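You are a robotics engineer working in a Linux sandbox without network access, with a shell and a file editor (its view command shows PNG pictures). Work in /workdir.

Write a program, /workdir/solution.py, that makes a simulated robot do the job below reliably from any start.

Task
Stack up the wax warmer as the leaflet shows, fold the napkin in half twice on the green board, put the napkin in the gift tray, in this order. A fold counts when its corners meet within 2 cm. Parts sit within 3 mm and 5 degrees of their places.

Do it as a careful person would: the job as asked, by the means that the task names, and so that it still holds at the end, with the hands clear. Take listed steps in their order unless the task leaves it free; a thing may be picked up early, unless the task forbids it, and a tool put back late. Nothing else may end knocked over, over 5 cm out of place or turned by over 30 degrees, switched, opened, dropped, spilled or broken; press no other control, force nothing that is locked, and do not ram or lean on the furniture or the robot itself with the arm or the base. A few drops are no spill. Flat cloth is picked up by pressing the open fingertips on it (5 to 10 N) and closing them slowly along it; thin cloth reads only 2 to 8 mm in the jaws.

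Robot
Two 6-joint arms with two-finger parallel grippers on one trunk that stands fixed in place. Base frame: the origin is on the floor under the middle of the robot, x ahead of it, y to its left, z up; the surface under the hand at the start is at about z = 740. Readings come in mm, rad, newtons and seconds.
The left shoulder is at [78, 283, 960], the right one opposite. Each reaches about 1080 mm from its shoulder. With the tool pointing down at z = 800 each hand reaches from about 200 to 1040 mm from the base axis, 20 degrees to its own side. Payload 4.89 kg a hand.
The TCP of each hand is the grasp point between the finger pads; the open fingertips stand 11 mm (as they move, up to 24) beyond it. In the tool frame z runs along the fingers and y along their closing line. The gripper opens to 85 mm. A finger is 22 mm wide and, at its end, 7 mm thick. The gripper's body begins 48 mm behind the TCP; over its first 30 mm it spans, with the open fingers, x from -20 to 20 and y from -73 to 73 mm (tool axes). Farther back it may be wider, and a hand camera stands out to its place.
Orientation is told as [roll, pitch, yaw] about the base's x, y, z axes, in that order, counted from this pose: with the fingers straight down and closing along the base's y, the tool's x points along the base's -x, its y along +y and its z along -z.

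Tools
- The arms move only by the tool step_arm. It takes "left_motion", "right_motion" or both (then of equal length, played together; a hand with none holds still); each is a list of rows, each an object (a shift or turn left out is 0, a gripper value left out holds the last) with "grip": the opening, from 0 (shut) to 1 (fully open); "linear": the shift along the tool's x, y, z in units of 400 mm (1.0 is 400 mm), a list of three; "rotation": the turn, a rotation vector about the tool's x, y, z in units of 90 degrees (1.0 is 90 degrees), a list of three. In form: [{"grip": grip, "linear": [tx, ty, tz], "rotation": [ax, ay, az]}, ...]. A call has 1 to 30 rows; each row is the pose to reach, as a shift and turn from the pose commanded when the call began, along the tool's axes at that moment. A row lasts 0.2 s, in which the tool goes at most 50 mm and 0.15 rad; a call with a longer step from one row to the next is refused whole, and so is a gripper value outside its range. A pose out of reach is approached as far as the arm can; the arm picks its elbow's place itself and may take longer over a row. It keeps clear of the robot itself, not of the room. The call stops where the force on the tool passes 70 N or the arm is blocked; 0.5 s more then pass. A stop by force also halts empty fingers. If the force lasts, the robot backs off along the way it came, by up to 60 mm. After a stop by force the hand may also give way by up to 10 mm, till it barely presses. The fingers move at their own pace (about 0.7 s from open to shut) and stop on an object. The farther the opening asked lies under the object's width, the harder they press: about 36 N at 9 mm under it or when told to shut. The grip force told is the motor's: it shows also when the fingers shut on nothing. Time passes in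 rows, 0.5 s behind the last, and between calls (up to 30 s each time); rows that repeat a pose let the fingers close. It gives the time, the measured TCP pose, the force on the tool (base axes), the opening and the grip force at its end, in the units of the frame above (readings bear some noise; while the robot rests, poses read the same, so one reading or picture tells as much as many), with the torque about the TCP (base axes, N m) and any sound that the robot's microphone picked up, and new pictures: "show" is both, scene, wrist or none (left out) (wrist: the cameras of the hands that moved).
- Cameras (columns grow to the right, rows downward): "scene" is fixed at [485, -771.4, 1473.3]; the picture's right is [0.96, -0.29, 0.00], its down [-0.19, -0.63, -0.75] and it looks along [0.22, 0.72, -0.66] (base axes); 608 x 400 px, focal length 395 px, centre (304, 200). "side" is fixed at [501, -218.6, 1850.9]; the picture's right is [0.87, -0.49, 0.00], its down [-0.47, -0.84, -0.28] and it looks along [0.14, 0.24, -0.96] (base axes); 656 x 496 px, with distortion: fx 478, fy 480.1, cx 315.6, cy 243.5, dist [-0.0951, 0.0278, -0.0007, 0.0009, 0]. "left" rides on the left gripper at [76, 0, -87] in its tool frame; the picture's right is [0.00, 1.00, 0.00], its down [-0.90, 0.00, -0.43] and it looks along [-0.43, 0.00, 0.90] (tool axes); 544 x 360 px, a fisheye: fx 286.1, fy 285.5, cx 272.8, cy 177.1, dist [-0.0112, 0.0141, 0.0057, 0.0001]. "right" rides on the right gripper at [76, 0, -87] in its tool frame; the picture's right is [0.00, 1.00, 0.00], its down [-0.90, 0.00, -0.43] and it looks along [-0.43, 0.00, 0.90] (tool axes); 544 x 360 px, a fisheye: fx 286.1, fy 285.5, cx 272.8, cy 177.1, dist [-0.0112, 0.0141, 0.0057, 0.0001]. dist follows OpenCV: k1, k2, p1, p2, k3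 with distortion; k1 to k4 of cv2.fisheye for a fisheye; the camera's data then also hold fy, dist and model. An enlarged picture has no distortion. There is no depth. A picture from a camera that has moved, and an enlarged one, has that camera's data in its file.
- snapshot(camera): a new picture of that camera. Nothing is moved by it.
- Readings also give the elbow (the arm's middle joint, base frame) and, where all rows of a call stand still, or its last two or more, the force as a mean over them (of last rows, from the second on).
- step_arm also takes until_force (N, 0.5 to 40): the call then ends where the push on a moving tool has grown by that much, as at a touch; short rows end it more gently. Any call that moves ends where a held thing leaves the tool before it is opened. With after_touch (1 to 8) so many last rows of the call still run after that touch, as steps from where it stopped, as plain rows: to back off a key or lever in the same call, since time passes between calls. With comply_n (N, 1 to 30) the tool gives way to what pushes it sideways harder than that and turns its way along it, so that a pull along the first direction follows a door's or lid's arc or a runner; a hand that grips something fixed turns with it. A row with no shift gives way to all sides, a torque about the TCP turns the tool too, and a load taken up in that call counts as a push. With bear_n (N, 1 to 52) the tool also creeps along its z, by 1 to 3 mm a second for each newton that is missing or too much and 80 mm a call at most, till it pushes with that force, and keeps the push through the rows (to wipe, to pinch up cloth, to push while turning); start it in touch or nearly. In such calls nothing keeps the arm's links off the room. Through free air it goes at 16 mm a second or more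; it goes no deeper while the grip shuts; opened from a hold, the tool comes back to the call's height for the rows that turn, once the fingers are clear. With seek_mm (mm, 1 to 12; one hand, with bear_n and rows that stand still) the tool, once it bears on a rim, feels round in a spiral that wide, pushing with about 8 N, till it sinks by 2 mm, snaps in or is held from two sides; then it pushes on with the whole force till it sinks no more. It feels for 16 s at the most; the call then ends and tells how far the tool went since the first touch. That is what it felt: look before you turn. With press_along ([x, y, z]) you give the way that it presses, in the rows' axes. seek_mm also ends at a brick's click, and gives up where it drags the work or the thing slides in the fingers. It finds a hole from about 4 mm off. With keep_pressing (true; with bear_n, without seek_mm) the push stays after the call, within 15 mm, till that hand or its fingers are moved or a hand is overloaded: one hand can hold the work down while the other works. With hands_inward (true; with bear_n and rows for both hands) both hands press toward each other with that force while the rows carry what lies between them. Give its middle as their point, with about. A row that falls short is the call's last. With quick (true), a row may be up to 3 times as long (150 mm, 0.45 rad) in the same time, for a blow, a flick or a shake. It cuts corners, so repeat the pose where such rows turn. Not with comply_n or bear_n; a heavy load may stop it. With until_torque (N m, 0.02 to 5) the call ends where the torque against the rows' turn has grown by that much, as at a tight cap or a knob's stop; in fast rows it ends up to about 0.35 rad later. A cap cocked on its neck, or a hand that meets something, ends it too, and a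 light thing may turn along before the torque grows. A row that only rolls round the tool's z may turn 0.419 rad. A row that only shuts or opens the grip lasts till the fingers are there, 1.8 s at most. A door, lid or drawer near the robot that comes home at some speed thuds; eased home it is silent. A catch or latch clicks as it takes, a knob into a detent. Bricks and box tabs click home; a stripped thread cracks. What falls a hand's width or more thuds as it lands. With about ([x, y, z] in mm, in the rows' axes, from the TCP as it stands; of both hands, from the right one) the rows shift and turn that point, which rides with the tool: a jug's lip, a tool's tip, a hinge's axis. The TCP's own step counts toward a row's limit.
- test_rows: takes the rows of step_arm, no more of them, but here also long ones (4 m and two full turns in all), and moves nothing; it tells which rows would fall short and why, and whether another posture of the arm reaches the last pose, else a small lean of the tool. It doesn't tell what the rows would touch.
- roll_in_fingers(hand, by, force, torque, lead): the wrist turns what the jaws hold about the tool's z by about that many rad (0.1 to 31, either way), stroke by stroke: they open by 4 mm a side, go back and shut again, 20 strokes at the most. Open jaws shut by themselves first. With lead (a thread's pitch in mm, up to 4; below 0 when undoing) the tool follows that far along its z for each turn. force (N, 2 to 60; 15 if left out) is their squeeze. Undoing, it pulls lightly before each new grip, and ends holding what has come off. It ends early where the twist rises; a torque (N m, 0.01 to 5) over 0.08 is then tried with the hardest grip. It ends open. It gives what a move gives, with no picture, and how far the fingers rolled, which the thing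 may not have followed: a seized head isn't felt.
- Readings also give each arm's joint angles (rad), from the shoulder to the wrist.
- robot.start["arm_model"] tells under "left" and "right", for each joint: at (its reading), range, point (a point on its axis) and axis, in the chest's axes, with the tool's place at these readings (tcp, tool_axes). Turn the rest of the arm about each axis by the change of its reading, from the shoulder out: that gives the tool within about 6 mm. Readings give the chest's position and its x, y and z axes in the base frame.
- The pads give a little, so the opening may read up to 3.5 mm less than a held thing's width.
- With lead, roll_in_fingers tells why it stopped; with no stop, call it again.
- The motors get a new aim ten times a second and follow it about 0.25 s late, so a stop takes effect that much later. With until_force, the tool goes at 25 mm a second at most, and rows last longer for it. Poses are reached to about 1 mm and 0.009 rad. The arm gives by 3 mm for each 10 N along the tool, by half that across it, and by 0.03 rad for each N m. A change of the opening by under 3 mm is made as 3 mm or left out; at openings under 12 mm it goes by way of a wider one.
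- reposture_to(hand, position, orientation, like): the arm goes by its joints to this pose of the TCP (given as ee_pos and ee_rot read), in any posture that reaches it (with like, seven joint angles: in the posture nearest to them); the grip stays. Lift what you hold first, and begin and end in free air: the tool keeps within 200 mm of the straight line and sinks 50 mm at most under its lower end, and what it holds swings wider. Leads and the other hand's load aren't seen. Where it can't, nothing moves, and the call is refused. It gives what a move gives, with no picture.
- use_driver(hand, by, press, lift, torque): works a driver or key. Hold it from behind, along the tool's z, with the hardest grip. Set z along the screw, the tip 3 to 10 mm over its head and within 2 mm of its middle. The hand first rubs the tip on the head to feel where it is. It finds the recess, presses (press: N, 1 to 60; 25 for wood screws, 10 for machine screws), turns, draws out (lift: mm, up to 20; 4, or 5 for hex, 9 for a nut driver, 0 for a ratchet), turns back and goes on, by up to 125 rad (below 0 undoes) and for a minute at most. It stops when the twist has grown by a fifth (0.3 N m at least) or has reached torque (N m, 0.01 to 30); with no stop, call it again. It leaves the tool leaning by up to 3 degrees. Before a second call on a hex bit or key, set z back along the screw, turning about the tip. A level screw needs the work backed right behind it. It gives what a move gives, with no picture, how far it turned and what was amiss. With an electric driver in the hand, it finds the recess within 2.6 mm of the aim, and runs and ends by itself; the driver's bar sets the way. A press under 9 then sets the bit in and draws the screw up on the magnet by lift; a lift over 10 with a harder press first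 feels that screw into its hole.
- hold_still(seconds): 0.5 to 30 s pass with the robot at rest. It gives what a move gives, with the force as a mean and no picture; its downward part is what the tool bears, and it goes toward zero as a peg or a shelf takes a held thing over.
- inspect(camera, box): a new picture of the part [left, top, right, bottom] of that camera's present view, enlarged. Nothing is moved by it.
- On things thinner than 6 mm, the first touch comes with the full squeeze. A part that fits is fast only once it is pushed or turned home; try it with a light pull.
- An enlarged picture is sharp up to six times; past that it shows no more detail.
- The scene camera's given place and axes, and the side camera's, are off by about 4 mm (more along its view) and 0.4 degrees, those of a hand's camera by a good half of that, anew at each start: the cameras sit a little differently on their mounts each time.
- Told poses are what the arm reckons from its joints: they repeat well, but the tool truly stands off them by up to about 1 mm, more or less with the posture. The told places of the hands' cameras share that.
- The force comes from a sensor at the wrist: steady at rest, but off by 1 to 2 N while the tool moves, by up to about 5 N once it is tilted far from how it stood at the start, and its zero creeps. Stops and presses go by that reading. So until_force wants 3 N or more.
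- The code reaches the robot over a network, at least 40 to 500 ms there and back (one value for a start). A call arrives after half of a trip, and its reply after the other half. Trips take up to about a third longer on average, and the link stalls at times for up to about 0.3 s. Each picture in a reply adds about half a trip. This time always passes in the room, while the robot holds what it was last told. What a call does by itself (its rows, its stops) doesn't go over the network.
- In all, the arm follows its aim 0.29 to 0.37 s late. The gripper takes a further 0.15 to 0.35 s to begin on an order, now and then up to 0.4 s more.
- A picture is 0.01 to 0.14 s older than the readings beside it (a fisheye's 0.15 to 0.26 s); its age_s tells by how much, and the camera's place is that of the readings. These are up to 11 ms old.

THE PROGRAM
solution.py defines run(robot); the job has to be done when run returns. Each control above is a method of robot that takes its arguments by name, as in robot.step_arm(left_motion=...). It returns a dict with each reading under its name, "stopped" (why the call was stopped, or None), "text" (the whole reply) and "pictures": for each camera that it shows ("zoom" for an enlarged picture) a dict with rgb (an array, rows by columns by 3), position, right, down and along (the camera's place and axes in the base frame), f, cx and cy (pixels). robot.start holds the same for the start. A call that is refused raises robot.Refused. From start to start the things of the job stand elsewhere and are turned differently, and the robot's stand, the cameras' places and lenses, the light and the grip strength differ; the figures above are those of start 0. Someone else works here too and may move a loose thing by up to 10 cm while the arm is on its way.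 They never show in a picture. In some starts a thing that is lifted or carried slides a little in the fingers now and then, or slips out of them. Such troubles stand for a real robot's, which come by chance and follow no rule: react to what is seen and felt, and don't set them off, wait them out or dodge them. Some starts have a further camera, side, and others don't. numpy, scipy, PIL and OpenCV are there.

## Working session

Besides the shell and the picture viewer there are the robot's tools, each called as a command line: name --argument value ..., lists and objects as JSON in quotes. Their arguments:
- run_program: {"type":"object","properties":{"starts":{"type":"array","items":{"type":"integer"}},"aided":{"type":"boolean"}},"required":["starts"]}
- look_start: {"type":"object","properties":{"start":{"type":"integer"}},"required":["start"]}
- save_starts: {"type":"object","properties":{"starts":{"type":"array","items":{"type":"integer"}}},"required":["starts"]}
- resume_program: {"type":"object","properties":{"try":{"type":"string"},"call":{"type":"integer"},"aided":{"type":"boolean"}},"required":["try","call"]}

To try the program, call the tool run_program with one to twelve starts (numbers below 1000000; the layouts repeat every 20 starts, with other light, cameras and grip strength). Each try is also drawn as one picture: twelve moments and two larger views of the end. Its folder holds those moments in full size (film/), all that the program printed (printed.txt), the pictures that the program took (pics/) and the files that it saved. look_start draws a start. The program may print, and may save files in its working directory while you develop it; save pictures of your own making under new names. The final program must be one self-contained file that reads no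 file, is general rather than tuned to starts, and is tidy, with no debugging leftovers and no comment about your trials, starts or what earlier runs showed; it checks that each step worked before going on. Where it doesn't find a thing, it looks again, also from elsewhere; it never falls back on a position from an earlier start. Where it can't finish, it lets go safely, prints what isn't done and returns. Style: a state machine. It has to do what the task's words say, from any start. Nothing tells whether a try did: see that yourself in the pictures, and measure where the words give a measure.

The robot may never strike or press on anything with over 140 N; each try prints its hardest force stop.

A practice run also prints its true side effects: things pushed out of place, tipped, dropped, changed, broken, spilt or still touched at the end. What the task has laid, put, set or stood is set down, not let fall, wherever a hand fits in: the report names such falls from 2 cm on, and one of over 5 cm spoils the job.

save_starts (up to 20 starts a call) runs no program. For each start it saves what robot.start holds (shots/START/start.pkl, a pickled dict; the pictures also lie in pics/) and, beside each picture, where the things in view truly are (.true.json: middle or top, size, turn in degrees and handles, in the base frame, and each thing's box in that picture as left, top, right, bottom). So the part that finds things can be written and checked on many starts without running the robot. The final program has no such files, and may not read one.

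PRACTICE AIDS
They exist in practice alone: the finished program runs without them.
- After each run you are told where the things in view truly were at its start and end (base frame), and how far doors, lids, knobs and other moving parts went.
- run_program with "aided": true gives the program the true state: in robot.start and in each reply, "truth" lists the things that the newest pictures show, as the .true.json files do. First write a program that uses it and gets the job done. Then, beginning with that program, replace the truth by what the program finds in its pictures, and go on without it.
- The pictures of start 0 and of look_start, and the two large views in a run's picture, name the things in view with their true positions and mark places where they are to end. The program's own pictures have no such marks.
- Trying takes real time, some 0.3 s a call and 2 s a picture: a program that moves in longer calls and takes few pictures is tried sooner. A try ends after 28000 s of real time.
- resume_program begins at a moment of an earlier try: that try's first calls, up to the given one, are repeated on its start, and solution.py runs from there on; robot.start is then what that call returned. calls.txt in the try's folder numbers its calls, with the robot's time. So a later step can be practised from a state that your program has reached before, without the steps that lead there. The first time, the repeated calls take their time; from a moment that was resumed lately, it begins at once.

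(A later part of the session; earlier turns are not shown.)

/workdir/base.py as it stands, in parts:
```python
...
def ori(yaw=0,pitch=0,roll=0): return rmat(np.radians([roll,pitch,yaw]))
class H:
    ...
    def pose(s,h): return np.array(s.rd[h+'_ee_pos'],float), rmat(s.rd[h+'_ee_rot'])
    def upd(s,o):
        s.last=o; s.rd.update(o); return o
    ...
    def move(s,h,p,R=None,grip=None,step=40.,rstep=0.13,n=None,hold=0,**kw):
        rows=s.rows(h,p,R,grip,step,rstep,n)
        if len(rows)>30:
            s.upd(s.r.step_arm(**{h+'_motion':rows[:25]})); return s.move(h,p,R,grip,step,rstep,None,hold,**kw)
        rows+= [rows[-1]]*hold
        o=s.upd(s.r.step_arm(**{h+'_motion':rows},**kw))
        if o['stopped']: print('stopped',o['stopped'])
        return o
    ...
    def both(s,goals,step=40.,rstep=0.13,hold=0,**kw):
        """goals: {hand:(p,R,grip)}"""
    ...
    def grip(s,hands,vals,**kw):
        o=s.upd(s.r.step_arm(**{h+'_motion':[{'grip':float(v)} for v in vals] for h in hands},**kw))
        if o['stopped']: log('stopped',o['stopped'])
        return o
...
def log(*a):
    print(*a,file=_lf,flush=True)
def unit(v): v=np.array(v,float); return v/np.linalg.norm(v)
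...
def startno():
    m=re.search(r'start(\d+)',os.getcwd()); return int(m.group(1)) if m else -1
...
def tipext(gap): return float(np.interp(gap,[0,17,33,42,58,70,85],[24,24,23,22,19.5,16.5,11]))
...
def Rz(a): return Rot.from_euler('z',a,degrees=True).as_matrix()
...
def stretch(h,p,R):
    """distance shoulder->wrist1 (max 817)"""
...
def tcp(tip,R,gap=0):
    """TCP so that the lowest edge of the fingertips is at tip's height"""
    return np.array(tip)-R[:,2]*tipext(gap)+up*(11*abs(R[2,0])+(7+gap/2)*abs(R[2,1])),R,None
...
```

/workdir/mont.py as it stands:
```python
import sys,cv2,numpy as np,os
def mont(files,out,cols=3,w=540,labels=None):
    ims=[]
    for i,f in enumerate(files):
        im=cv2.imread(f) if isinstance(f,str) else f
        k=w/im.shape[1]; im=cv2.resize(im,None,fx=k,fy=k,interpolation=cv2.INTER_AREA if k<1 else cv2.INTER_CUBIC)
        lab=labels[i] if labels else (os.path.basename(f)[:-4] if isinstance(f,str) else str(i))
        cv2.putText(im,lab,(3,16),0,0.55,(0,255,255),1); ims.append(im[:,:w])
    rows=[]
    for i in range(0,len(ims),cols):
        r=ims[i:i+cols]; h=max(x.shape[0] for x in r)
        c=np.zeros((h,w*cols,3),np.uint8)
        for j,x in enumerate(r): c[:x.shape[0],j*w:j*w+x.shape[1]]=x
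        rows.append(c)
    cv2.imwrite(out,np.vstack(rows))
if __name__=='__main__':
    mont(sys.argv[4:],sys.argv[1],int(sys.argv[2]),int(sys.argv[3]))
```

```bash
cd /workdir && cut -c1-190 runs/015_start12/log.txt; grep -A8 "^wax tart" runs/015_start3/log.txt | cut -c1-190;  python3 mont.py view/a.png 5 380 $(ls runs/015_start12/pics/*.png | grep -v /000_ | head -20)
```

```text
tealight cup yaw (38.0, 40) tilt 0
grasp 11.3 ('l', [577.2, 472.6, 770.8], [0.1, 0.9, 1.3], 42.9, 22.0)
[577.0, 472.0, 918.0] 1
hover 18.4 ('l', [752.0, 315.7, 798.3], [0.5, -0.3, -0.1], 42.4, 21.4)
touch 20.2 ('l', [752.8, 316.1, 780.0], [0.5, -0.2, 1.6], 42.4, 21.1)
bottom z 749.15625
still 21.4 ('l', [752.8, 316.1, 780.1], [0.5, -0.1, 0.7], 42.4, 21.3)
   -> {'name': 'tealight cup', 'centre': [752.0, 316.0, 758.0], 'size': [43.0, 43.0, 18.0], 'yaw': -13.0, 'tilt': 0, 'foot_top_z': [749.0, 767.0]} [752.0, 316.0, 750.0]
tealight yaw (40.0, 0) tilt 0
grasp 34.3 ('l', [592.3, 550.0, 778.4], [0.8, 0.3, 1.1], 38.1, 21.8)
[592.0, 550.0, 918.0] 1
hover 41.9 ('l', [751.6, 316.4, 813.8], [0.5, 0.1, 0.7], 38.1, 21.9)
touch 44.0 ('l', [752.0, 316.6, 791.3], [0.7, -0.5, 2.1], 38.1, 21.8)
bottom z 752.8555555555555
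still 45.1 ('l', [752.0, 316.6, 791.3], [0.6, 0.1, 1.2], 38.1, 21.8)
   -> {'name': 'tealight', 'centre': [752.0, 316.0, 769.0], 'size': [38.0, 38.0, 33.0], 'yaw': -22.0, 'tilt': 0, 'foot_top_z': [753.0, 786.0]} [752.0, 316.0, 750.0]
warmer sleeve yaw (40.0, 0) tilt 0
grasp 56.5 ('l', [671.9, 427.7, 801.5], [0.3, 0.0, 0.7], 58.1, 21.8)
[672.0, 429.0, 913.0] 1
hover 62.4 ('l', [751.9, 316.8, 855.6], [0.5, 0.3, -0.2], 58.1, 22.0)
touch 65.2 ('l', [751.9, 316.4, 815.5], [0.3, 0.7, 1.7], 58.1, 21.6)
bottom z 754.0
still 66.4 ('l', [751.9, 316.4, 815.5], [0.2, 0.5, 0.9], 58.1, 21.9)
   -> {'name': 'warmer sleeve', 'centre': [752.0, 316.0, 789.0], 'size': [58.0, 58.0, 70.0], 'yaw': -22.0, 'tilt': 0, 'foot_top_z': [754.0, 824.0]} [752.0, 316.0, 750.0]
copper collar yaw (39.0, -20) tilt 0
grasp 77.6 ('l', [880.3, 328.6, 768.7], [0.0, 0.7, 1.0], 58.1, 24.3)
[880.0, 329.0, 919.0] 0
hover 83.5 ('l', [751.5, 316.4, 861.0], [0.2, 0.5, -0.3], 58.1, 24.3)
touch 85.3 ('l', [752.2, 316.0, 845.5], [0.2, 0.5, 1.1], 58.1, 25.2)
bottom z 817.0
still 86.4 ('l', [752.2, 316.0, 845.5], [0.0, 0.6, 1.1], 58.1, 24.6)
   -> {'name': 'copper collar', 'centre': [751.0, 316.0, 826.0], 'size': [58.0, 58.0, 19.0], 'yaw': 47.0, 'tilt': 0, 'foot_top_z': [817.0, 836.0]} [752.0, 316.0, 750.0]
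melting dish yaw (40.0, 0) tilt 0
grasp 97.9 ('l', [676.5, 590.7, 769.7], [0.3, -0.2, 1.7], 58.1, 24.1)
[678.0, 591.0, 920.0] 0
hover 104.8 ('l', [751.7, 315.5, 874.1], [0.2, 0.4, 0.1], 58.1, 23.9)
touch 106.6 ('l', [751.7, 315.9, 858.8], [0.0, 1.1, 1.4], 58.1, 24.0)
bottom z 829.3
still 107.7 ('l', [751.7, 315.9, 858.8], [0.5, 0.9, 0.9], 58.1, 24.2)
   -> {'name': 'melting dish', 'centre': [752.0, 316.0, 839.0], 'size': [58.0, 58.0, 20.0], 'yaw': -117.0, 'tilt': 0, 'foot_top_z': [829.0, 849.0]} [752.0, 316.0, 750.0]
wax tart yaw (np.float64(34.965728464236065), -60) tilt 0
grasp 119.8 ('l', [749.7, 411.0, 771.4], [0.0, -0.4, 3.0], 33.2, 18.0)
[750.0, 411.0, 915.0] 0
hover 125.1 ('l', [752.2, 316.1, 887.9], [0.7, 0.4, 0.7], 33.2, 17.5)
touch 126.9 ('l', [752.0, 315.8, 872.4], [0.2, -0.1, 2.4], 33.2, 17.7)
bottom z 841.5111111111111
still 128.0 ('l', [752.0, 315.8, 872.5], [0.4, 0.1, 1.6], 33.2, 17.7)
   -> {'name': 'wax tart', 'centre': [751.0, 316.0, 849.0], 'size': [34.0, 34.0, 16.0], 'yaw': -24.0, 'tilt': 0, 'foot_top_z': [841.0, 857.0]} [752.0, 316.0, 750.0]
pierced dome yaw (40.0, 0) tilt 0
grasp 140.8 ('l', [872.8, 441.4, 790.3], [0.7, 0.1, 0.9], 18.1, 27.2)
[874.0, 442.0, 910.0] 1
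hover 146.4 ('l', [751.3, 315.2, 915.1], [0.6, 0.2, 0.4], 18.1, 27.3)
touch 148.5 ('l', [752.1, 315.8, 892.8], [0.3, -0.1, 1.0], 18.1, 27.5)
bottom z 842.8
still 149.6 ('l', [752.1, 315.8, 892.8], [0.4, 0.4, 0.6], 18.1, 27.6)
   -> {'name': 'pierced dome', 'centre': [752.0, 316.0, 863.0], 'size': [64.0, 64.0, 41.0], 'yaw': 124.0, 'tilt': 0, 'foot_top_z': [842.0, 883.0]} [752.0, 316.0, 750.0]
wax tart yaw (40.0, 0) tilt 0
grasp 120.0 ('l', [631.1, 507.7, 770.7], [0.1, -0.2, 0.6], 28.4, 0.0)
[565.0, 580.0, 748.0] 0
hover 125.7 ('l', [570.8, 374.0, 887.8], [0.1, -0.3, 0.7], 28.4, 0.1)
touch 127.5 ('l', [570.8, 374.2, 868.9], [0.0, -0.6, 1.4], 27.5, 0.0)
bottom z 838.0111111111111
still 128.7 ('l', [570.8, 374.2, 869.0], [-0.2, -0.7, 0.9], 27.9, 0.0)
   -> {'name': 'wax tart', 'centre': [565.0, 580.0, 748.0], 'size': [34.0, 34.0, 16.0], 'yaw': -3.0, 'tilt': 0, 'foot_top_z': [740.0, 756.0]} [570.0, 374.0, 750.0]
pierced dome yaw (40.0, 0) tilt 0
```

View /workdir/view/a.png

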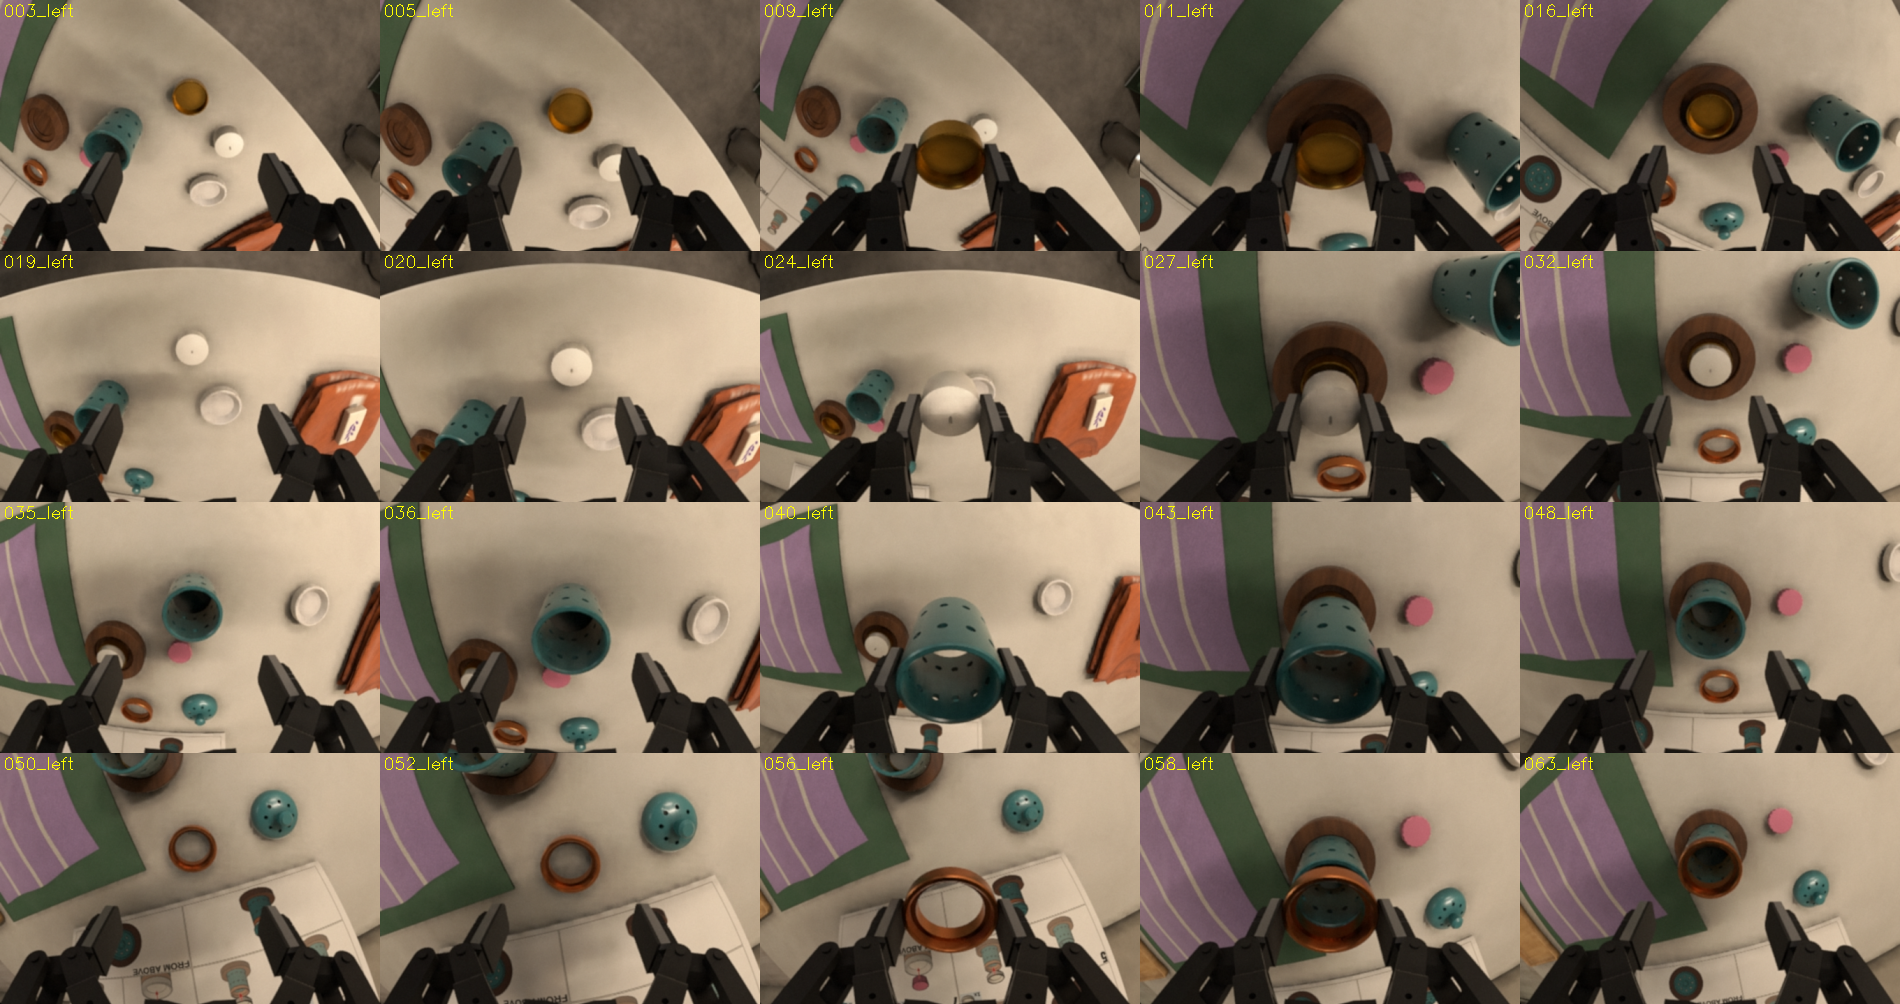

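```bash
cd /workdir && python3 mont.py view/a.png 4 480 $(ls runs/015_start12/pics/*.png | grep -v /000_ | tail -17 | sed -n '2,5p;12,14p;17p'); ls runs/015_start3/pics | head -8; python3 - <<'EOF'
import glob,json
for f in sorted(glob.glob('/workdir/runs/015_start3/pics/*left.true.json')):
    print(f[-20:-10],[t['centre'] for t in json.load(open(f))['things'] if t['name']=='wax tart'],end='; ')
EOF
sed -n '60,68p' runs/015_start3/calls.txt | cut -c1-150
```

```text
000_left.json
000_left.png
000_right.json
000_right.png
000_scene.json
000_scene.png
000_side.json
000_side.png
60 111.3 s step_arm
61 112.8 s step_arm
62 113.8 s step_arm
63 115.3 s step_arm
64 116.5 s step_arm
65 118.2 s step_arm
66 120.0 s step_arm
67 122.1 s step_arm
68 124.1 s step_arm
```

View /workdir/view/a.png

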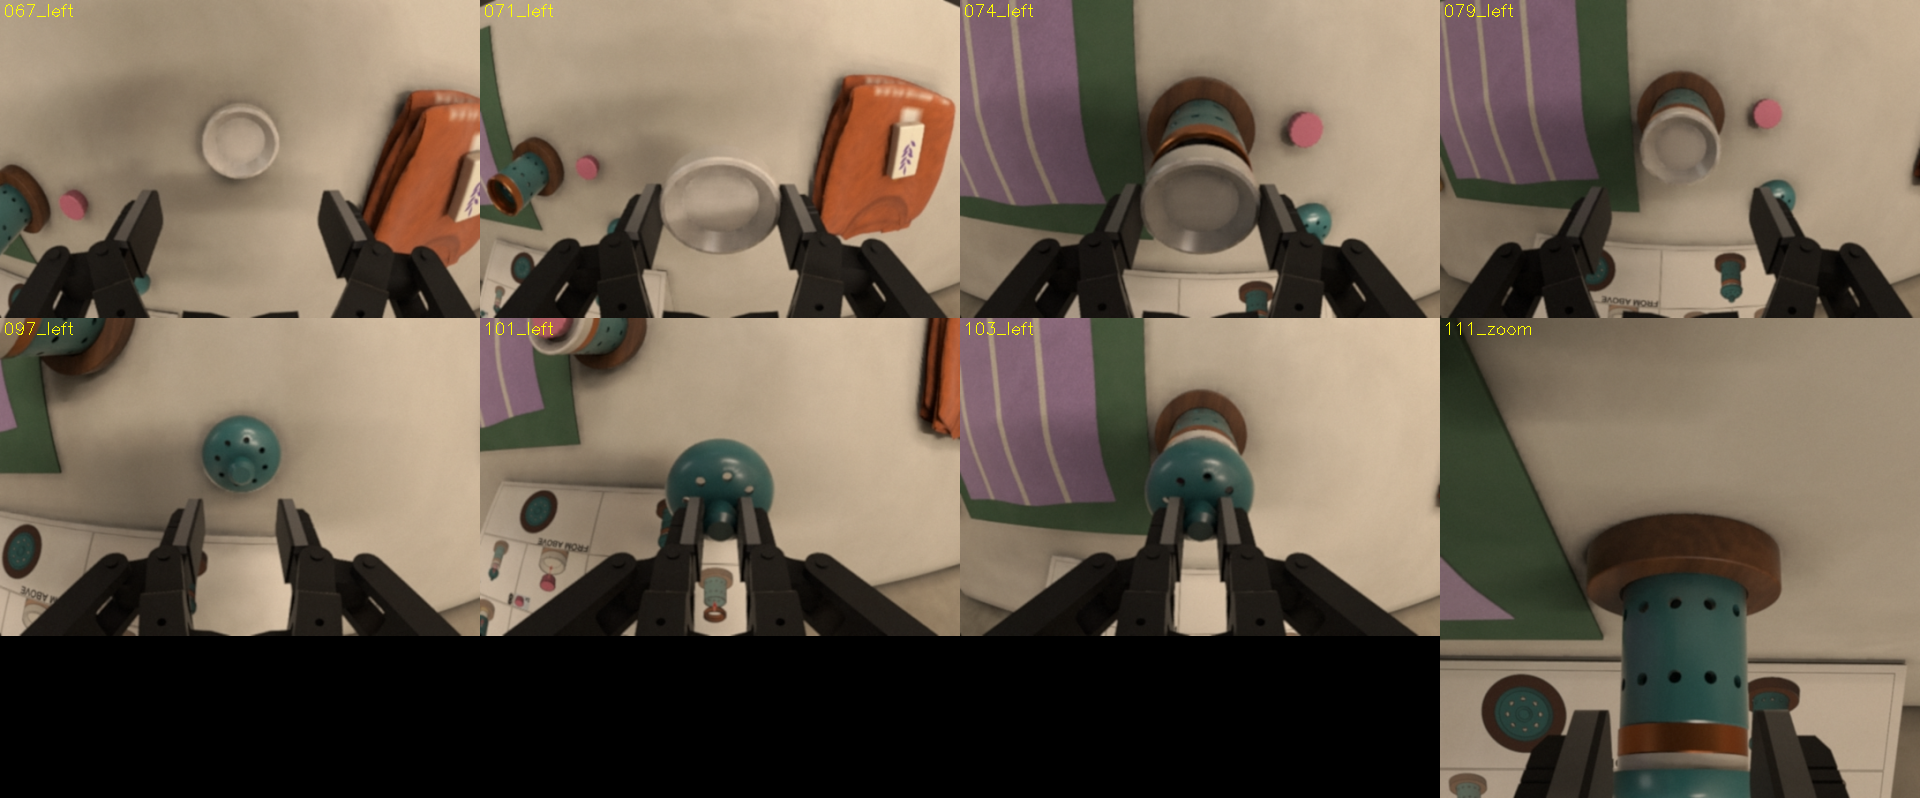

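```bash
cd /workdir && python3 mont.py view/a.png 4 400 $(ls runs/015_start3/pics/*.png | grep -v /000_ | sed -n '25,28p'); ls runs/015_start3; cat mont.py
```

```text
calls.txt
film
film.png
log.txt
pics
printed.txt
solution.py
import sys,cv2,numpy as np,os
def mont(files,out,cols=3,w=540,labels=None):
    ims=[]
    for i,f in enumerate(files):
        im=cv2.imread(f) if isinstance(f,str) else f
        k=w/im.shape[1]; im=cv2.resize(im,None,fx=k,fy=k,interpolation=cv2.INTER_AREA if k<1 else cv2.INTER_CUBIC)
        lab=labels[i] if labels else (os.path.basename(f)[:-4] if isinstance(f,str) else str(i))
        cv2.putText(im,lab,(3,16),0,0.55,(0,255,255),1); ims.append(im[:,:w])
    rows=[]
    for i in range(0,len(ims),cols):
        r=ims[i:i+cols]; h=max(x.shape[0] for x in r)
        c=np.zeros((h,w*cols,3),np.uint8)
        for j,x in enumerate(r): c[:x.shape[0],j*w:j*w+x.shape[1]]=x
        rows.append(c)
    cv2.imwrite(out,np.vstack(rows))
if __name__=='__main__':
    mont(sys.argv[4:],sys.argv[1],int(sys.argv[2]),int(sys.argv[3]))
```

View /workdir/view/a.png

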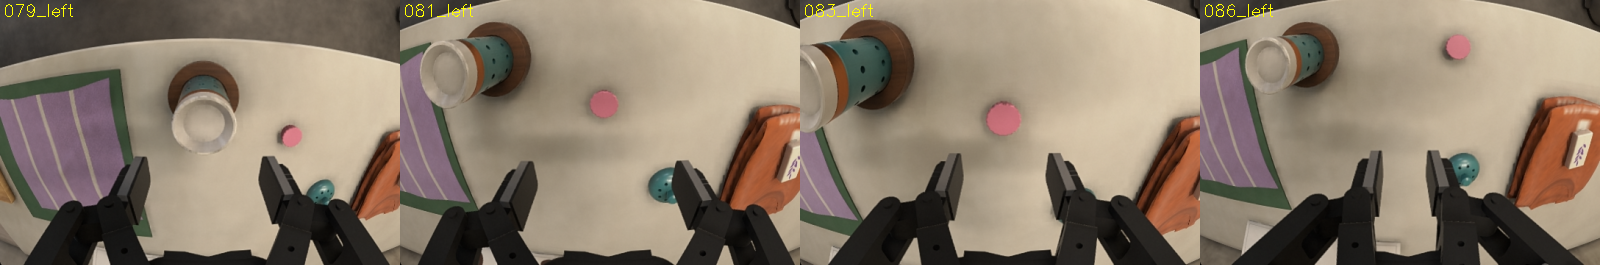

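```bash
cd /workdir && cat > solution.py <<'EOF'
exec(open('/workdir/base.py').read())
PARTS=[('tealight cup',43,7,18),('tealight',38,16,24),('warmer sleeve',58,42,70),('copper collar',58,9,19),('melting dish',58,10,20),('wax tart',34,7,16),('pierced dome',17,26,41)]
def run(robot):
    g=H(robot); T={}; D=[]; h='left'; rng=np.random.default_rng(startno())
    def up_t():
        for t in g.last.get('truth',[]): T[t['name']]=t
    def rec(tag,cam,hand):
        up_t(); P=dict(g.last['pictures'][cam]); P['rgb']=cv2.imencode('.png',P['rgb'])[1]
        D.append(dict(tag=tag,pic=P,pose=g.pose(hand),gap=g.rd[hand+'_finger_gap'],truth={k:dict(v) for k,v in T.items()},seen=[t['name'] for t in g.last.get('truth',[])],hand=hand))
    def snap(tag,hand='left'):
        a=g.pose(hand)[0]; g.upd(robot.hold_still(seconds=.5)); b=g.pose(hand)[0]; g.upd(robot.snapshot(camera=hand)); rec(tag,hand,hand)
    def zoom(tag,c,r):
        P=g.last['pictures'][h] if h in g.last.get('pictures',{}) else None
        p,R=g.pose(h); C=p+R@[76,0,-87]; A=R@np.array([[0,1,0],[-.902,0,-.432],[-.432,0,.902]]).T
        d=(np.array(c)-C)@A; th=math.acos(d[2]/np.linalg.norm(d)); u=np.array([272,178])+286*th*unit(d[:2]); k=286*r/np.linalg.norm(d)
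        g.upd(robot.inspect(camera=h,box=[int(max(0,u[0]-k)),int(max(0,u[1]-k)),int(min(544,u[0]+k)),int(min(360,u[1]+k))])); rec(tag,'zoom',h)
    up_t()
    g.both({'right':([600,-330,1000],ori(0,10),1),'left':([560,350,1000],ori(0,10),1)}); snap('survey'); snap('tray','right')
    g.both({'right':([640,-30,1000],ori(0,10),1),'left':([780,350,980],ori(0),1)}); snap('survey'); snap('board','right')
    g.both({'right':([450,-400,1050],ori(0),1),'left':([670,520,980],ori(0),1)}); snap('survey')
    g.move(h,[670,200,980]); snap('survey')
    F=np.array(T['warmer foot']['centre'])
    for yaw,z in((0,860),(-80,860),(80,860),(0,940)):
        g.move(h,[*F[:2],z],ori(yaw)); g.upd(robot.hold_still(seconds=.5)); zoom('calib',F,66)
    for name,d,tz,ht in PARTS:
      for att in range(3):
        c=np.array(T[name]['centre']); F=np.array(T['warmer foot']['centre'])
        t=0
        while max(stretch(h,[*c[:2],880],ori(0,-t)),stretch(h,[*F[:2],930],ori(0,-t)))>803: t+=5
        best=None
        for yaw in range(-60,61,10) if t==0 else [0]:
            y=ori(yaw)[:,1]; m=1e9
            for n,o in T.items():
                if n!=name and 'foot_top_z' in o and o['size'][0]<100:
                    for s in(1,-1): m=min(m,np.linalg.norm((c+s*y*(d/2+18 if o['foot_top_z'][1]<790 else 60)-o['centre'])[:2])-o['size'][0]/2)
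            sc=min(m,40)-abs(yaw)*.05
            if best is None or sc>best[0]: best=(sc,yaw)
        R=ori(best[1],-t); log(name,'yaw',best[1],'tilt',t)
        g.move(h,[*g.pose(h)[0][:2],920]); g.move(h,[*c[:2],920],R,grip=min(1,(max(d,34)+24)/85))
        g.move(h,[*c[:2],740+ht+85],R); snap('look '+name); zoom('lookz '+name,c,max(d,34)/2+24+(15 if d==17 else 0))
        if np.linalg.norm(c-T[name]['centre'])>5: log('MOVED early',c,T[name]['centre']); continue
        p=tcp([*c[:2],740+tz],R,d)[0]; p[2]=740+tz+tipext(d)*-R[2,2]+11*abs(R[2,0])
        g.move(h,p,R,step=10,until_force=5); snap('at '+name)
        if np.linalg.norm(c-T[name]['centre'])>5: log('MOVED late',c,T[name]['centre']); continue
        g.grip([h],[max(0,d-12)/85]*3); log('  gap',g.rd['left_finger_gap'],g.rd['left_gripper_force'])
        top=max(o['foot_top_z'][1] for n,o in T.items() if 'foot_top_z' in o and n!=name and np.linalg.norm((o['centre']-F)[:2])<10)
        off=(p-c)*[1,1,0]; q=F+off; q[2]=p[2]-740+top+8; zc=max(q[2]+12,p[2]+(85 if ht<70 and top<800 else 45))
        def inhand(tag): log('  ',tag,g.rd['clock'],np.round(g.pose(h)[1].T@(np.array(T[name]['centre'])-g.pose(h)[0]),1),T[name]['tilt'],g.rd['left_finger_gap'])
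        snap('grasp '+name); inhand('grasp')
        o=g.move(h,[*p[:2],zc],R,step=25)
        if not o['stopped']: o=g.move(h,[*q[:2],zc],R,step=25)
        if not o['stopped']: o=g.move(h,q,R,step=25)
        snap('hover '+name); inhand('hover')
        if o['stopped'] or g.rd['left_finger_gap']<d-4: log('SLIP',o['stopped'],g.pose(h)[0],T[name]); continue
        zoom('held '+name,g.pose(h)[0]-up*35,70)
        e=Rz(rng.uniform(0,360))@[[1.5,2,2.5,3][startno()%4],0,0]
        for k in range(2):
            q2=g.pose(h)[0]+(np.array(T['warmer foot']['centre'])-T[name]['centre'])*[1,1,0]+e*(1-k); q2[2]=q[2]
            g.move(h,q2,R); g.upd(robot.hold_still(seconds=.5))
            g.move(h,q2-up*45,R,step=5,until_force=4); snap('touch '+name)
            bz=g.pose(h)[0][2]-p[2]+740-dict(zip([x[0] for x in PARTS],[749,753,754,817,829,841,842]))[name]
            log('   e',np.round(e*(1-k),1),'high',round(bz,1),g.rd['left_wrist_force'],g.rd['left_wrist_torque'],T[name]['centre'],T[name]['tilt'],T['warmer foot']['centre'])
            if bz<2.5: break
            if k==0: g.move(h,q2,R); g.upd(robot.hold_still(seconds=.5)); g.upd(robot.snapshot(camera=h)); up_t()
        g.grip([h],[(d+12)/85]*3); g.move(h,g.pose(h)[0]+up*75,R,step=20,grip=None); g.grip([h],[1]); snap('placed '+name); zoom('placedz '+name,np.array(T[name]['centre'])-up*10,70)
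        log('   ->',T[name]['centre'],T[name]['tilt'],T['warmer foot']['centre'])
        break
    pickle.dump(D,open('data.pkl','wb'))
EOF
sed -i "s/if o\['stopped'\]: print('stopped',o\['stopped'\])/if o['stopped'] and 'as much as' not in o['stopped']: log('stopped',o['stopped'])/" base.py
```

```text
(no output)
```

run_program --starts '[101,102,104,107,113,116]' --aided true

```text
start 101: the program ran to its end; ended at 308 s after 247 calls; force stops 0; side effects: none; picture: runs/016_start101/film.png
truly, at the start (base frame, mm): warmer foot middle [736.0, 329.0, 750.0], turned 72.0 degrees; tealight cup middle [767.0, 620.0, 749.0], turned 41.0 degrees; tealight middle [591.0, 537.0, 756.0], turned -24.0 degrees; warmer sleeve middle [611.0, 356.0, 775.0], turned 21.0 degrees; copper collar middle [894.0, 340.0, 749.0], turned 63.0 degrees; melting dish middle [899.0, 557.0, 750.0], turned 68.0 degrees; wax tart middle [640.0, 441.0, 748.0], turned -170.0 degrees; pierced dome middle [812.0, 477.0, 760.0], turned 91.0 degrees; napkin middle [730.0, 75.0, 744.0], its own corners [[581.0, 217.0, 745.0], [587.0, -64.0, 745.0], [871.0, -62.0, 745.0], [864.0, 219.0, 745.0]], 100% lying open; green board top [710.0, 80.0, 744.0], turned -90.0 degrees; gift tray top [674.0, -235.0, 745.0], turned -93.0 degrees; gift tray middle [674.0, -235.0, 751.0], turned -93.0 degrees
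truly, at the end (base frame, mm): warmer foot middle [740.0, 328.0, 750.0], turned 71.0 degrees; tealight cup middle [740.0, 328.0, 758.0], turned 42.0 degrees; tealight middle [739.0, 328.0, 769.0], turned -23.0 degrees; warmer sleeve middle [740.0, 327.0, 789.0], turned 21.0 degrees; copper collar middle [740.0, 327.0, 826.0], turned 62.0 degrees; melting dish middle [740.0, 327.0, 839.0], turned 69.0 degrees; wax tart middle [742.0, 326.0, 849.0], turned -170.0 degrees; pierced dome middle [740.0, 327.0, 863.0], turned 91.0 degrees; napkin middle [730.0, 75.0, 744.0], its own corners [[581.0, 217.0, 745.0], [587.0, -64.0, 745.0], [871.0, -62.0, 745.0], [864.0, 219.0, 745.0]], 100% lying open; green board top [710.0, 80.0, 744.0], turned -90.0 degrees; gift tray top [674.0, -235.0, 745.0], turned -93.0 degrees; warmer leaflet middle [1052.0, 246.0, 873.0], turned -91.0 degrees; gift tray middle [674.0, -235.0, 751.0], turned -93.0 degrees

start 102: the program ran to its end; ended at 313 s after 288 calls; force stops 0; side effects: none; picture: runs/016_start102/film.png
truly, at the start (base frame, mm): warmer foot middle [743.0, 181.0, 750.0], turned 16.0 degrees; tealight cup middle [598.0, 156.0, 749.0], turned 165.0 degrees; tealight middle [848.0, 405.0, 756.0], turned -18.0 degrees; warmer sleeve middle [710.0, 287.0, 775.0], turned -91.0 degrees; copper collar middle [896.0, 222.0, 749.0], turned 101.0 degrees; melting dish middle [928.0, 313.0, 750.0], turned 38.0 degrees; wax tart middle [628.0, 260.0, 748.0], turned 148.0 degrees; pierced dome middle [624.0, 411.0, 760.0], turned 13.0 degrees; napkin middle [749.0, -82.0, 744.0], its own corners [[588.0, 46.0, 745.0], [619.0, -233.0, 745.0], [902.0, -206.0, 745.0], [870.0, 74.0, 745.0]], 100% lying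 open; green board top [760.0, -70.0, 744.0], turned -90.0 degrees; gift tray top [685.0, -377.0, 745.0], turned -92.0 degrees; gift tray middle [685.0, -377.0, 751.0], turned -92.0 degrees
truly, at the end (base frame, mm): warmer foot middle [750.0, 198.0, 750.0], turned 22.0 degrees; tealight cup middle [750.0, 198.0, 758.0], turned 164.0 degrees; tealight middle [750.0, 198.0, 769.0], turned -17.0 degrees; warmer sleeve middle [750.0, 198.0, 789.0], turned -90.0 degrees; copper collar middle [750.0, 198.0, 826.0], turned 102.0 degrees; melting dish middle [750.0, 197.0, 839.0], turned 38.0 degrees; wax tart middle [749.0, 197.0, 849.0], turned 148.0 degrees; pierced dome middle [751.0, 197.0, 863.0], turned 13.0 degrees; napkin middle [749.0, -82.0, 744.0], its own corners [[588.0, 46.0, 745.0], [619.0, -233.0, 745.0], [902.0, -206.0, 745.0], [870.0, 74.0, 745.0]], 100% lying open; green board top [760.0, -70.0, 744.0], turned -90.0 degrees; gift tray top [685.0, -377.0, 745.0], turned -92.0 degrees; warmer leaflet middle [1106.0, 159.0, 873.0], turned -90.0 degrees; gift tray middle [685.0, -377.0, 751.0], turned -92.0 degrees

start 104: the program ran to its end; ended at 326 s after 247 calls; force stops 0; side effects: none; picture: runs/016_start104/film.png
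truly, at the start (base frame, mm): warmer foot middle [710.0, 198.0, 750.0], turned -101.0 degrees; tealight cup middle [586.0, 279.0, 749.0], turned 157.0 degrees; tealight middle [853.0, 237.0, 756.0], turned 144.0 degrees; warmer sleeve middle [808.0, 434.0, 775.0], turned -10.0 degrees; copper collar middle [771.0, 308.0, 749.0], turned -12.0 degrees; melting dish middle [863.0, 341.0, 750.0], turned 36.0 degrees; wax tart middle [526.0, 217.0, 748.0], turned 88.0 degrees; pierced dome middle [598.0, 404.0, 760.0], turned 116.0 degrees; napkin middle [735.0, -79.0, 744.0], its own corners [[593.0, 70.0, 745.0], [585.0, -211.0, 745.0], [869.0, -223.0, 745.0], [876.0, 58.0, 745.0]], 100% lying open; green board top [710.0, -70.0, 744.0], turned -90.0 degrees; gift tray top [743.0, -371.0, 745.0], turned -91.0 degrees; gift tray middle [743.0, -371.0, 751.0], turned -91.0 degrees
truly, at the end (base frame, mm): warmer foot middle [712.0, 197.0, 750.0], turned -102.0 degrees; tealight cup middle [711.0, 197.0, 758.0], turned 157.0 degrees; tealight middle [711.0, 196.0, 769.0], turned 144.0 degrees; warmer sleeve middle [712.0, 198.0, 789.0], turned -10.0 degrees; copper collar middle [711.0, 198.0, 826.0], turned -12.0 degrees; melting dish middle [711.0, 198.0, 839.0], turned 36.0 degrees; wax tart middle [712.0, 195.0, 849.0], turned 88.0 degrees; pierced dome middle [711.0, 198.0, 863.0], turned 114.0 degrees; napkin middle [735.0, -79.0, 744.0], its own corners [[593.0, 70.0, 745.0], [585.0, -211.0, 745.0], [869.0, -223.0, 745.0], [876.0, 58.0, 745.0]], 100% lying open; green board top [710.0, -70.0, 744.0], turned -90.0 degrees; gift tray top [743.0, -371.0, 745.0], turned -91.0 degrees; warmer leaflet middle [1050.0, 100.0, 873.0], turned -85.0 degrees; gift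 tray middle [743.0, -371.0, 751.0], turned -91.0 degrees

start 107: the program ran to its end; ended at 344 s after 280 calls; force stops 0; side effects: none; picture: runs/016_start107/film.png
truly, at the start (base frame, mm): warmer foot middle [636.0, 286.0, 750.0], turned -152.0 degrees; tealight cup middle [746.0, 153.0, 749.0], turned -97.0 degrees; tealight middle [785.0, 236.0, 756.0], turned 50.0 degrees; warmer sleeve middle [760.0, 330.0, 775.0], turned -53.0 degrees; copper collar middle [746.0, 481.0, 749.0], turned 53.0 degrees; melting dish middle [876.0, 267.0, 750.0], turned 101.0 degrees; wax tart middle [632.0, 447.0, 748.0], turned -145.0 degrees; pierced dome middle [875.0, 364.0, 760.0], turned 10.0 degrees; napkin middle [780.0, -79.0, 744.0], its own corners [[626.0, 58.0, 745.0], [642.0, -222.0, 745.0], [925.0, -212.0, 745.0], [909.0, 69.0, 745.0]], 100% lying open; green board top [760.0, -70.0, 744.0], turned -90.0 degrees; gift tray top [787.0, -393.0, 745.0], turned -84.0 degrees; gift tray middle [787.0, -393.0, 751.0], turned -84.0 degrees
truly, at the end (base frame, mm): warmer foot middle [631.0, 283.0, 750.0], turned -153.0 degrees; tealight cup middle [630.0, 283.0, 758.0], turned -96.0 degrees; tealight middle [631.0, 283.0, 769.0], turned 49.0 degrees; warmer sleeve middle [631.0, 283.0, 789.0], turned -55.0 degrees; copper collar middle [631.0, 283.0, 826.0], turned 53.0 degrees; melting dish middle [631.0, 283.0, 839.0], turned 98.0 degrees; wax tart middle [633.0, 285.0, 849.0], turned -146.0 degrees; pierced dome middle [631.0, 284.0, 863.0], turned 11.0 degrees; napkin middle [780.0, -79.0, 744.0], its own corners [[626.0, 58.0, 745.0], [642.0, -222.0, 745.0], [925.0, -212.0, 745.0], [909.0, 69.0, 745.0]], 100% lying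 open; green board top [760.0, -70.0, 744.0], turned -90.0 degrees; gift tray top [787.0, -393.0, 745.0], turned -84.0 degrees; wax tablet middle [755.0, 670.0, 789.0], turned -82.0 degrees

start 113: the program ran to its end; ended at 277 s after 240 calls; force stops 0; side effects: none; picture: runs/016_start113/film.png
truly, at the start (base frame, mm): warmer foot middle [763.0, 259.0, 750.0], turned -79.0 degrees; tealight cup middle [645.0, 275.0, 749.0], turned 24.0 degrees; tealight middle [970.0, 331.0, 756.0], turned 123.0 degrees; warmer sleeve middle [681.0, 406.0, 775.0], turned -102.0 degrees; copper collar middle [864.0, 216.0, 749.0], turned -91.0 degrees; melting dish middle [862.0, 313.0, 750.0], turned 92.0 degrees; wax tart middle [861.0, 447.0, 748.0], turned 42.0 degrees; pierced dome middle [955.0, 425.0, 760.0], turned 161.0 degrees; napkin middle [736.0, -41.0, 744.0], its own corners [[593.0, 108.0, 745.0], [587.0, -173.0, 745.0], [870.0, -185.0, 745.0], [876.0, 97.0, 745.0]], 100% lying open; green board top [760.0, -20.0, 744.0], turned -90.0 degrees; gift tray top [707.0, -343.0, 745.0], turned -87.0 degrees; gift tray middle [707.0, -343.0, 751.0], turned -87.0 degrees
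truly, at the end (base frame, mm): warmer foot middle [773.0, 257.0, 750.0], turned -95.0 degrees; tealight cup middle [773.0, 258.0, 758.0], turned 4.0 degrees; tealight middle [773.0, 258.0, 769.0], turned 123.0 degrees; warmer sleeve middle [773.0, 257.0, 789.0], turned -102.0 degrees; copper collar middle [772.0, 257.0, 826.0], turned -91.0 degrees; melting dish middle [772.0, 257.0, 839.0], turned 91.0 degrees; wax tart middle [774.0, 257.0, 849.0], turned 42.0 degrees; pierced dome middle [772.0, 257.0, 863.0], turned 161.0 degrees; napkin middle [736.0, -41.0, 744.0], its own corners [[593.0, 108.0, 745.0], [587.0, -173.0, 745.0], [870.0, -185.0, 745.0], [876.0, 97.0, 745.0]], 100% lying open; green board top [760.0, -20.0, 744.0], turned -90.0 degrees; gift tray top [707.0, -343.0, 745.0], turned -87.0 degrees; warmer leaflet middle [1122.0, 193.0, 873.0], turned -88.0 degrees; gift tray middle [707.0, -343.0, 751.0], turned -87.0 degrees

start 116: the program ran to its end; ended at 352 s after 247 calls; force stops 0; side effects: none; picture: runs/016_start116/film.png
truly, at the start (base frame, mm): warmer foot middle [668.0, 347.0, 750.0], turned -86.0 degrees; tealight cup middle [579.0, 318.0, 749.0], turned 88.0 degrees; tealight middle [921.0, 334.0, 756.0], turned -96.0 degrees; warmer sleeve middle [734.0, 468.0, 775.0], turned -57.0 degrees; copper collar middle [832.0, 344.0, 749.0], turned -3.0 degrees; melting dish middle [836.0, 455.0, 750.0], turned -35.0 degrees; wax tart middle [626.0, 496.0, 748.0], turned -145.0 degrees; pierced dome middle [692.0, 604.0, 760.0], turned 0.0 degrees; napkin middle [702.0, 68.0, 744.0], its own corners [[565.0, 222.0, 745.0], [548.0, -59.0, 745.0], [831.0, -81.0, 745.0], [848.0, 200.0, 745.0]], 100%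 lying open; green board top [710.0, 80.0, 744.0], turned -90.0 degrees; gift tray top [674.0, -230.0, 745.0], turned -86.0 degrees; gift tray middle [674.0, -230.0, 751.0], turned -86.0 degrees
truly, at the end (base frame, mm): warmer foot middle [672.0, 348.0, 750.0], turned -86.0 degrees; tealight cup middle [672.0, 347.0, 758.0], turned 87.0 degrees; tealight middle [673.0, 347.0, 769.0], turned -96.0 degrees; warmer sleeve middle [672.0, 348.0, 789.0], turned -57.0 degrees; copper collar middle [672.0, 348.0, 826.0], turned -3.0 degrees; melting dish middle [672.0, 348.0, 839.0], turned -34.0 degrees; wax tart middle [672.0, 347.0, 849.0], turned -146.0 degrees; pierced dome middle [672.0, 348.0, 863.0], turned 0.0 degrees; napkin middle [702.0, 68.0, 744.0], its own corners [[565.0, 222.0, 745.0], [548.0, -59.0, 745.0], [831.0, -81.0, 745.0], [848.0, 200.0, 745.0]], 100% lying open; green board top [710.0, 80.0, 744.0], turned -90.0 degrees; gift tray top [674.0, -230.0, 745.0], turned -86.0 degrees; gift tray middle [674.0, -230.0, 751.0], turned -86.0 degrees; warmer leaflet middle [1071.0, 279.0, 873.0], turned -92.0 degrees
```

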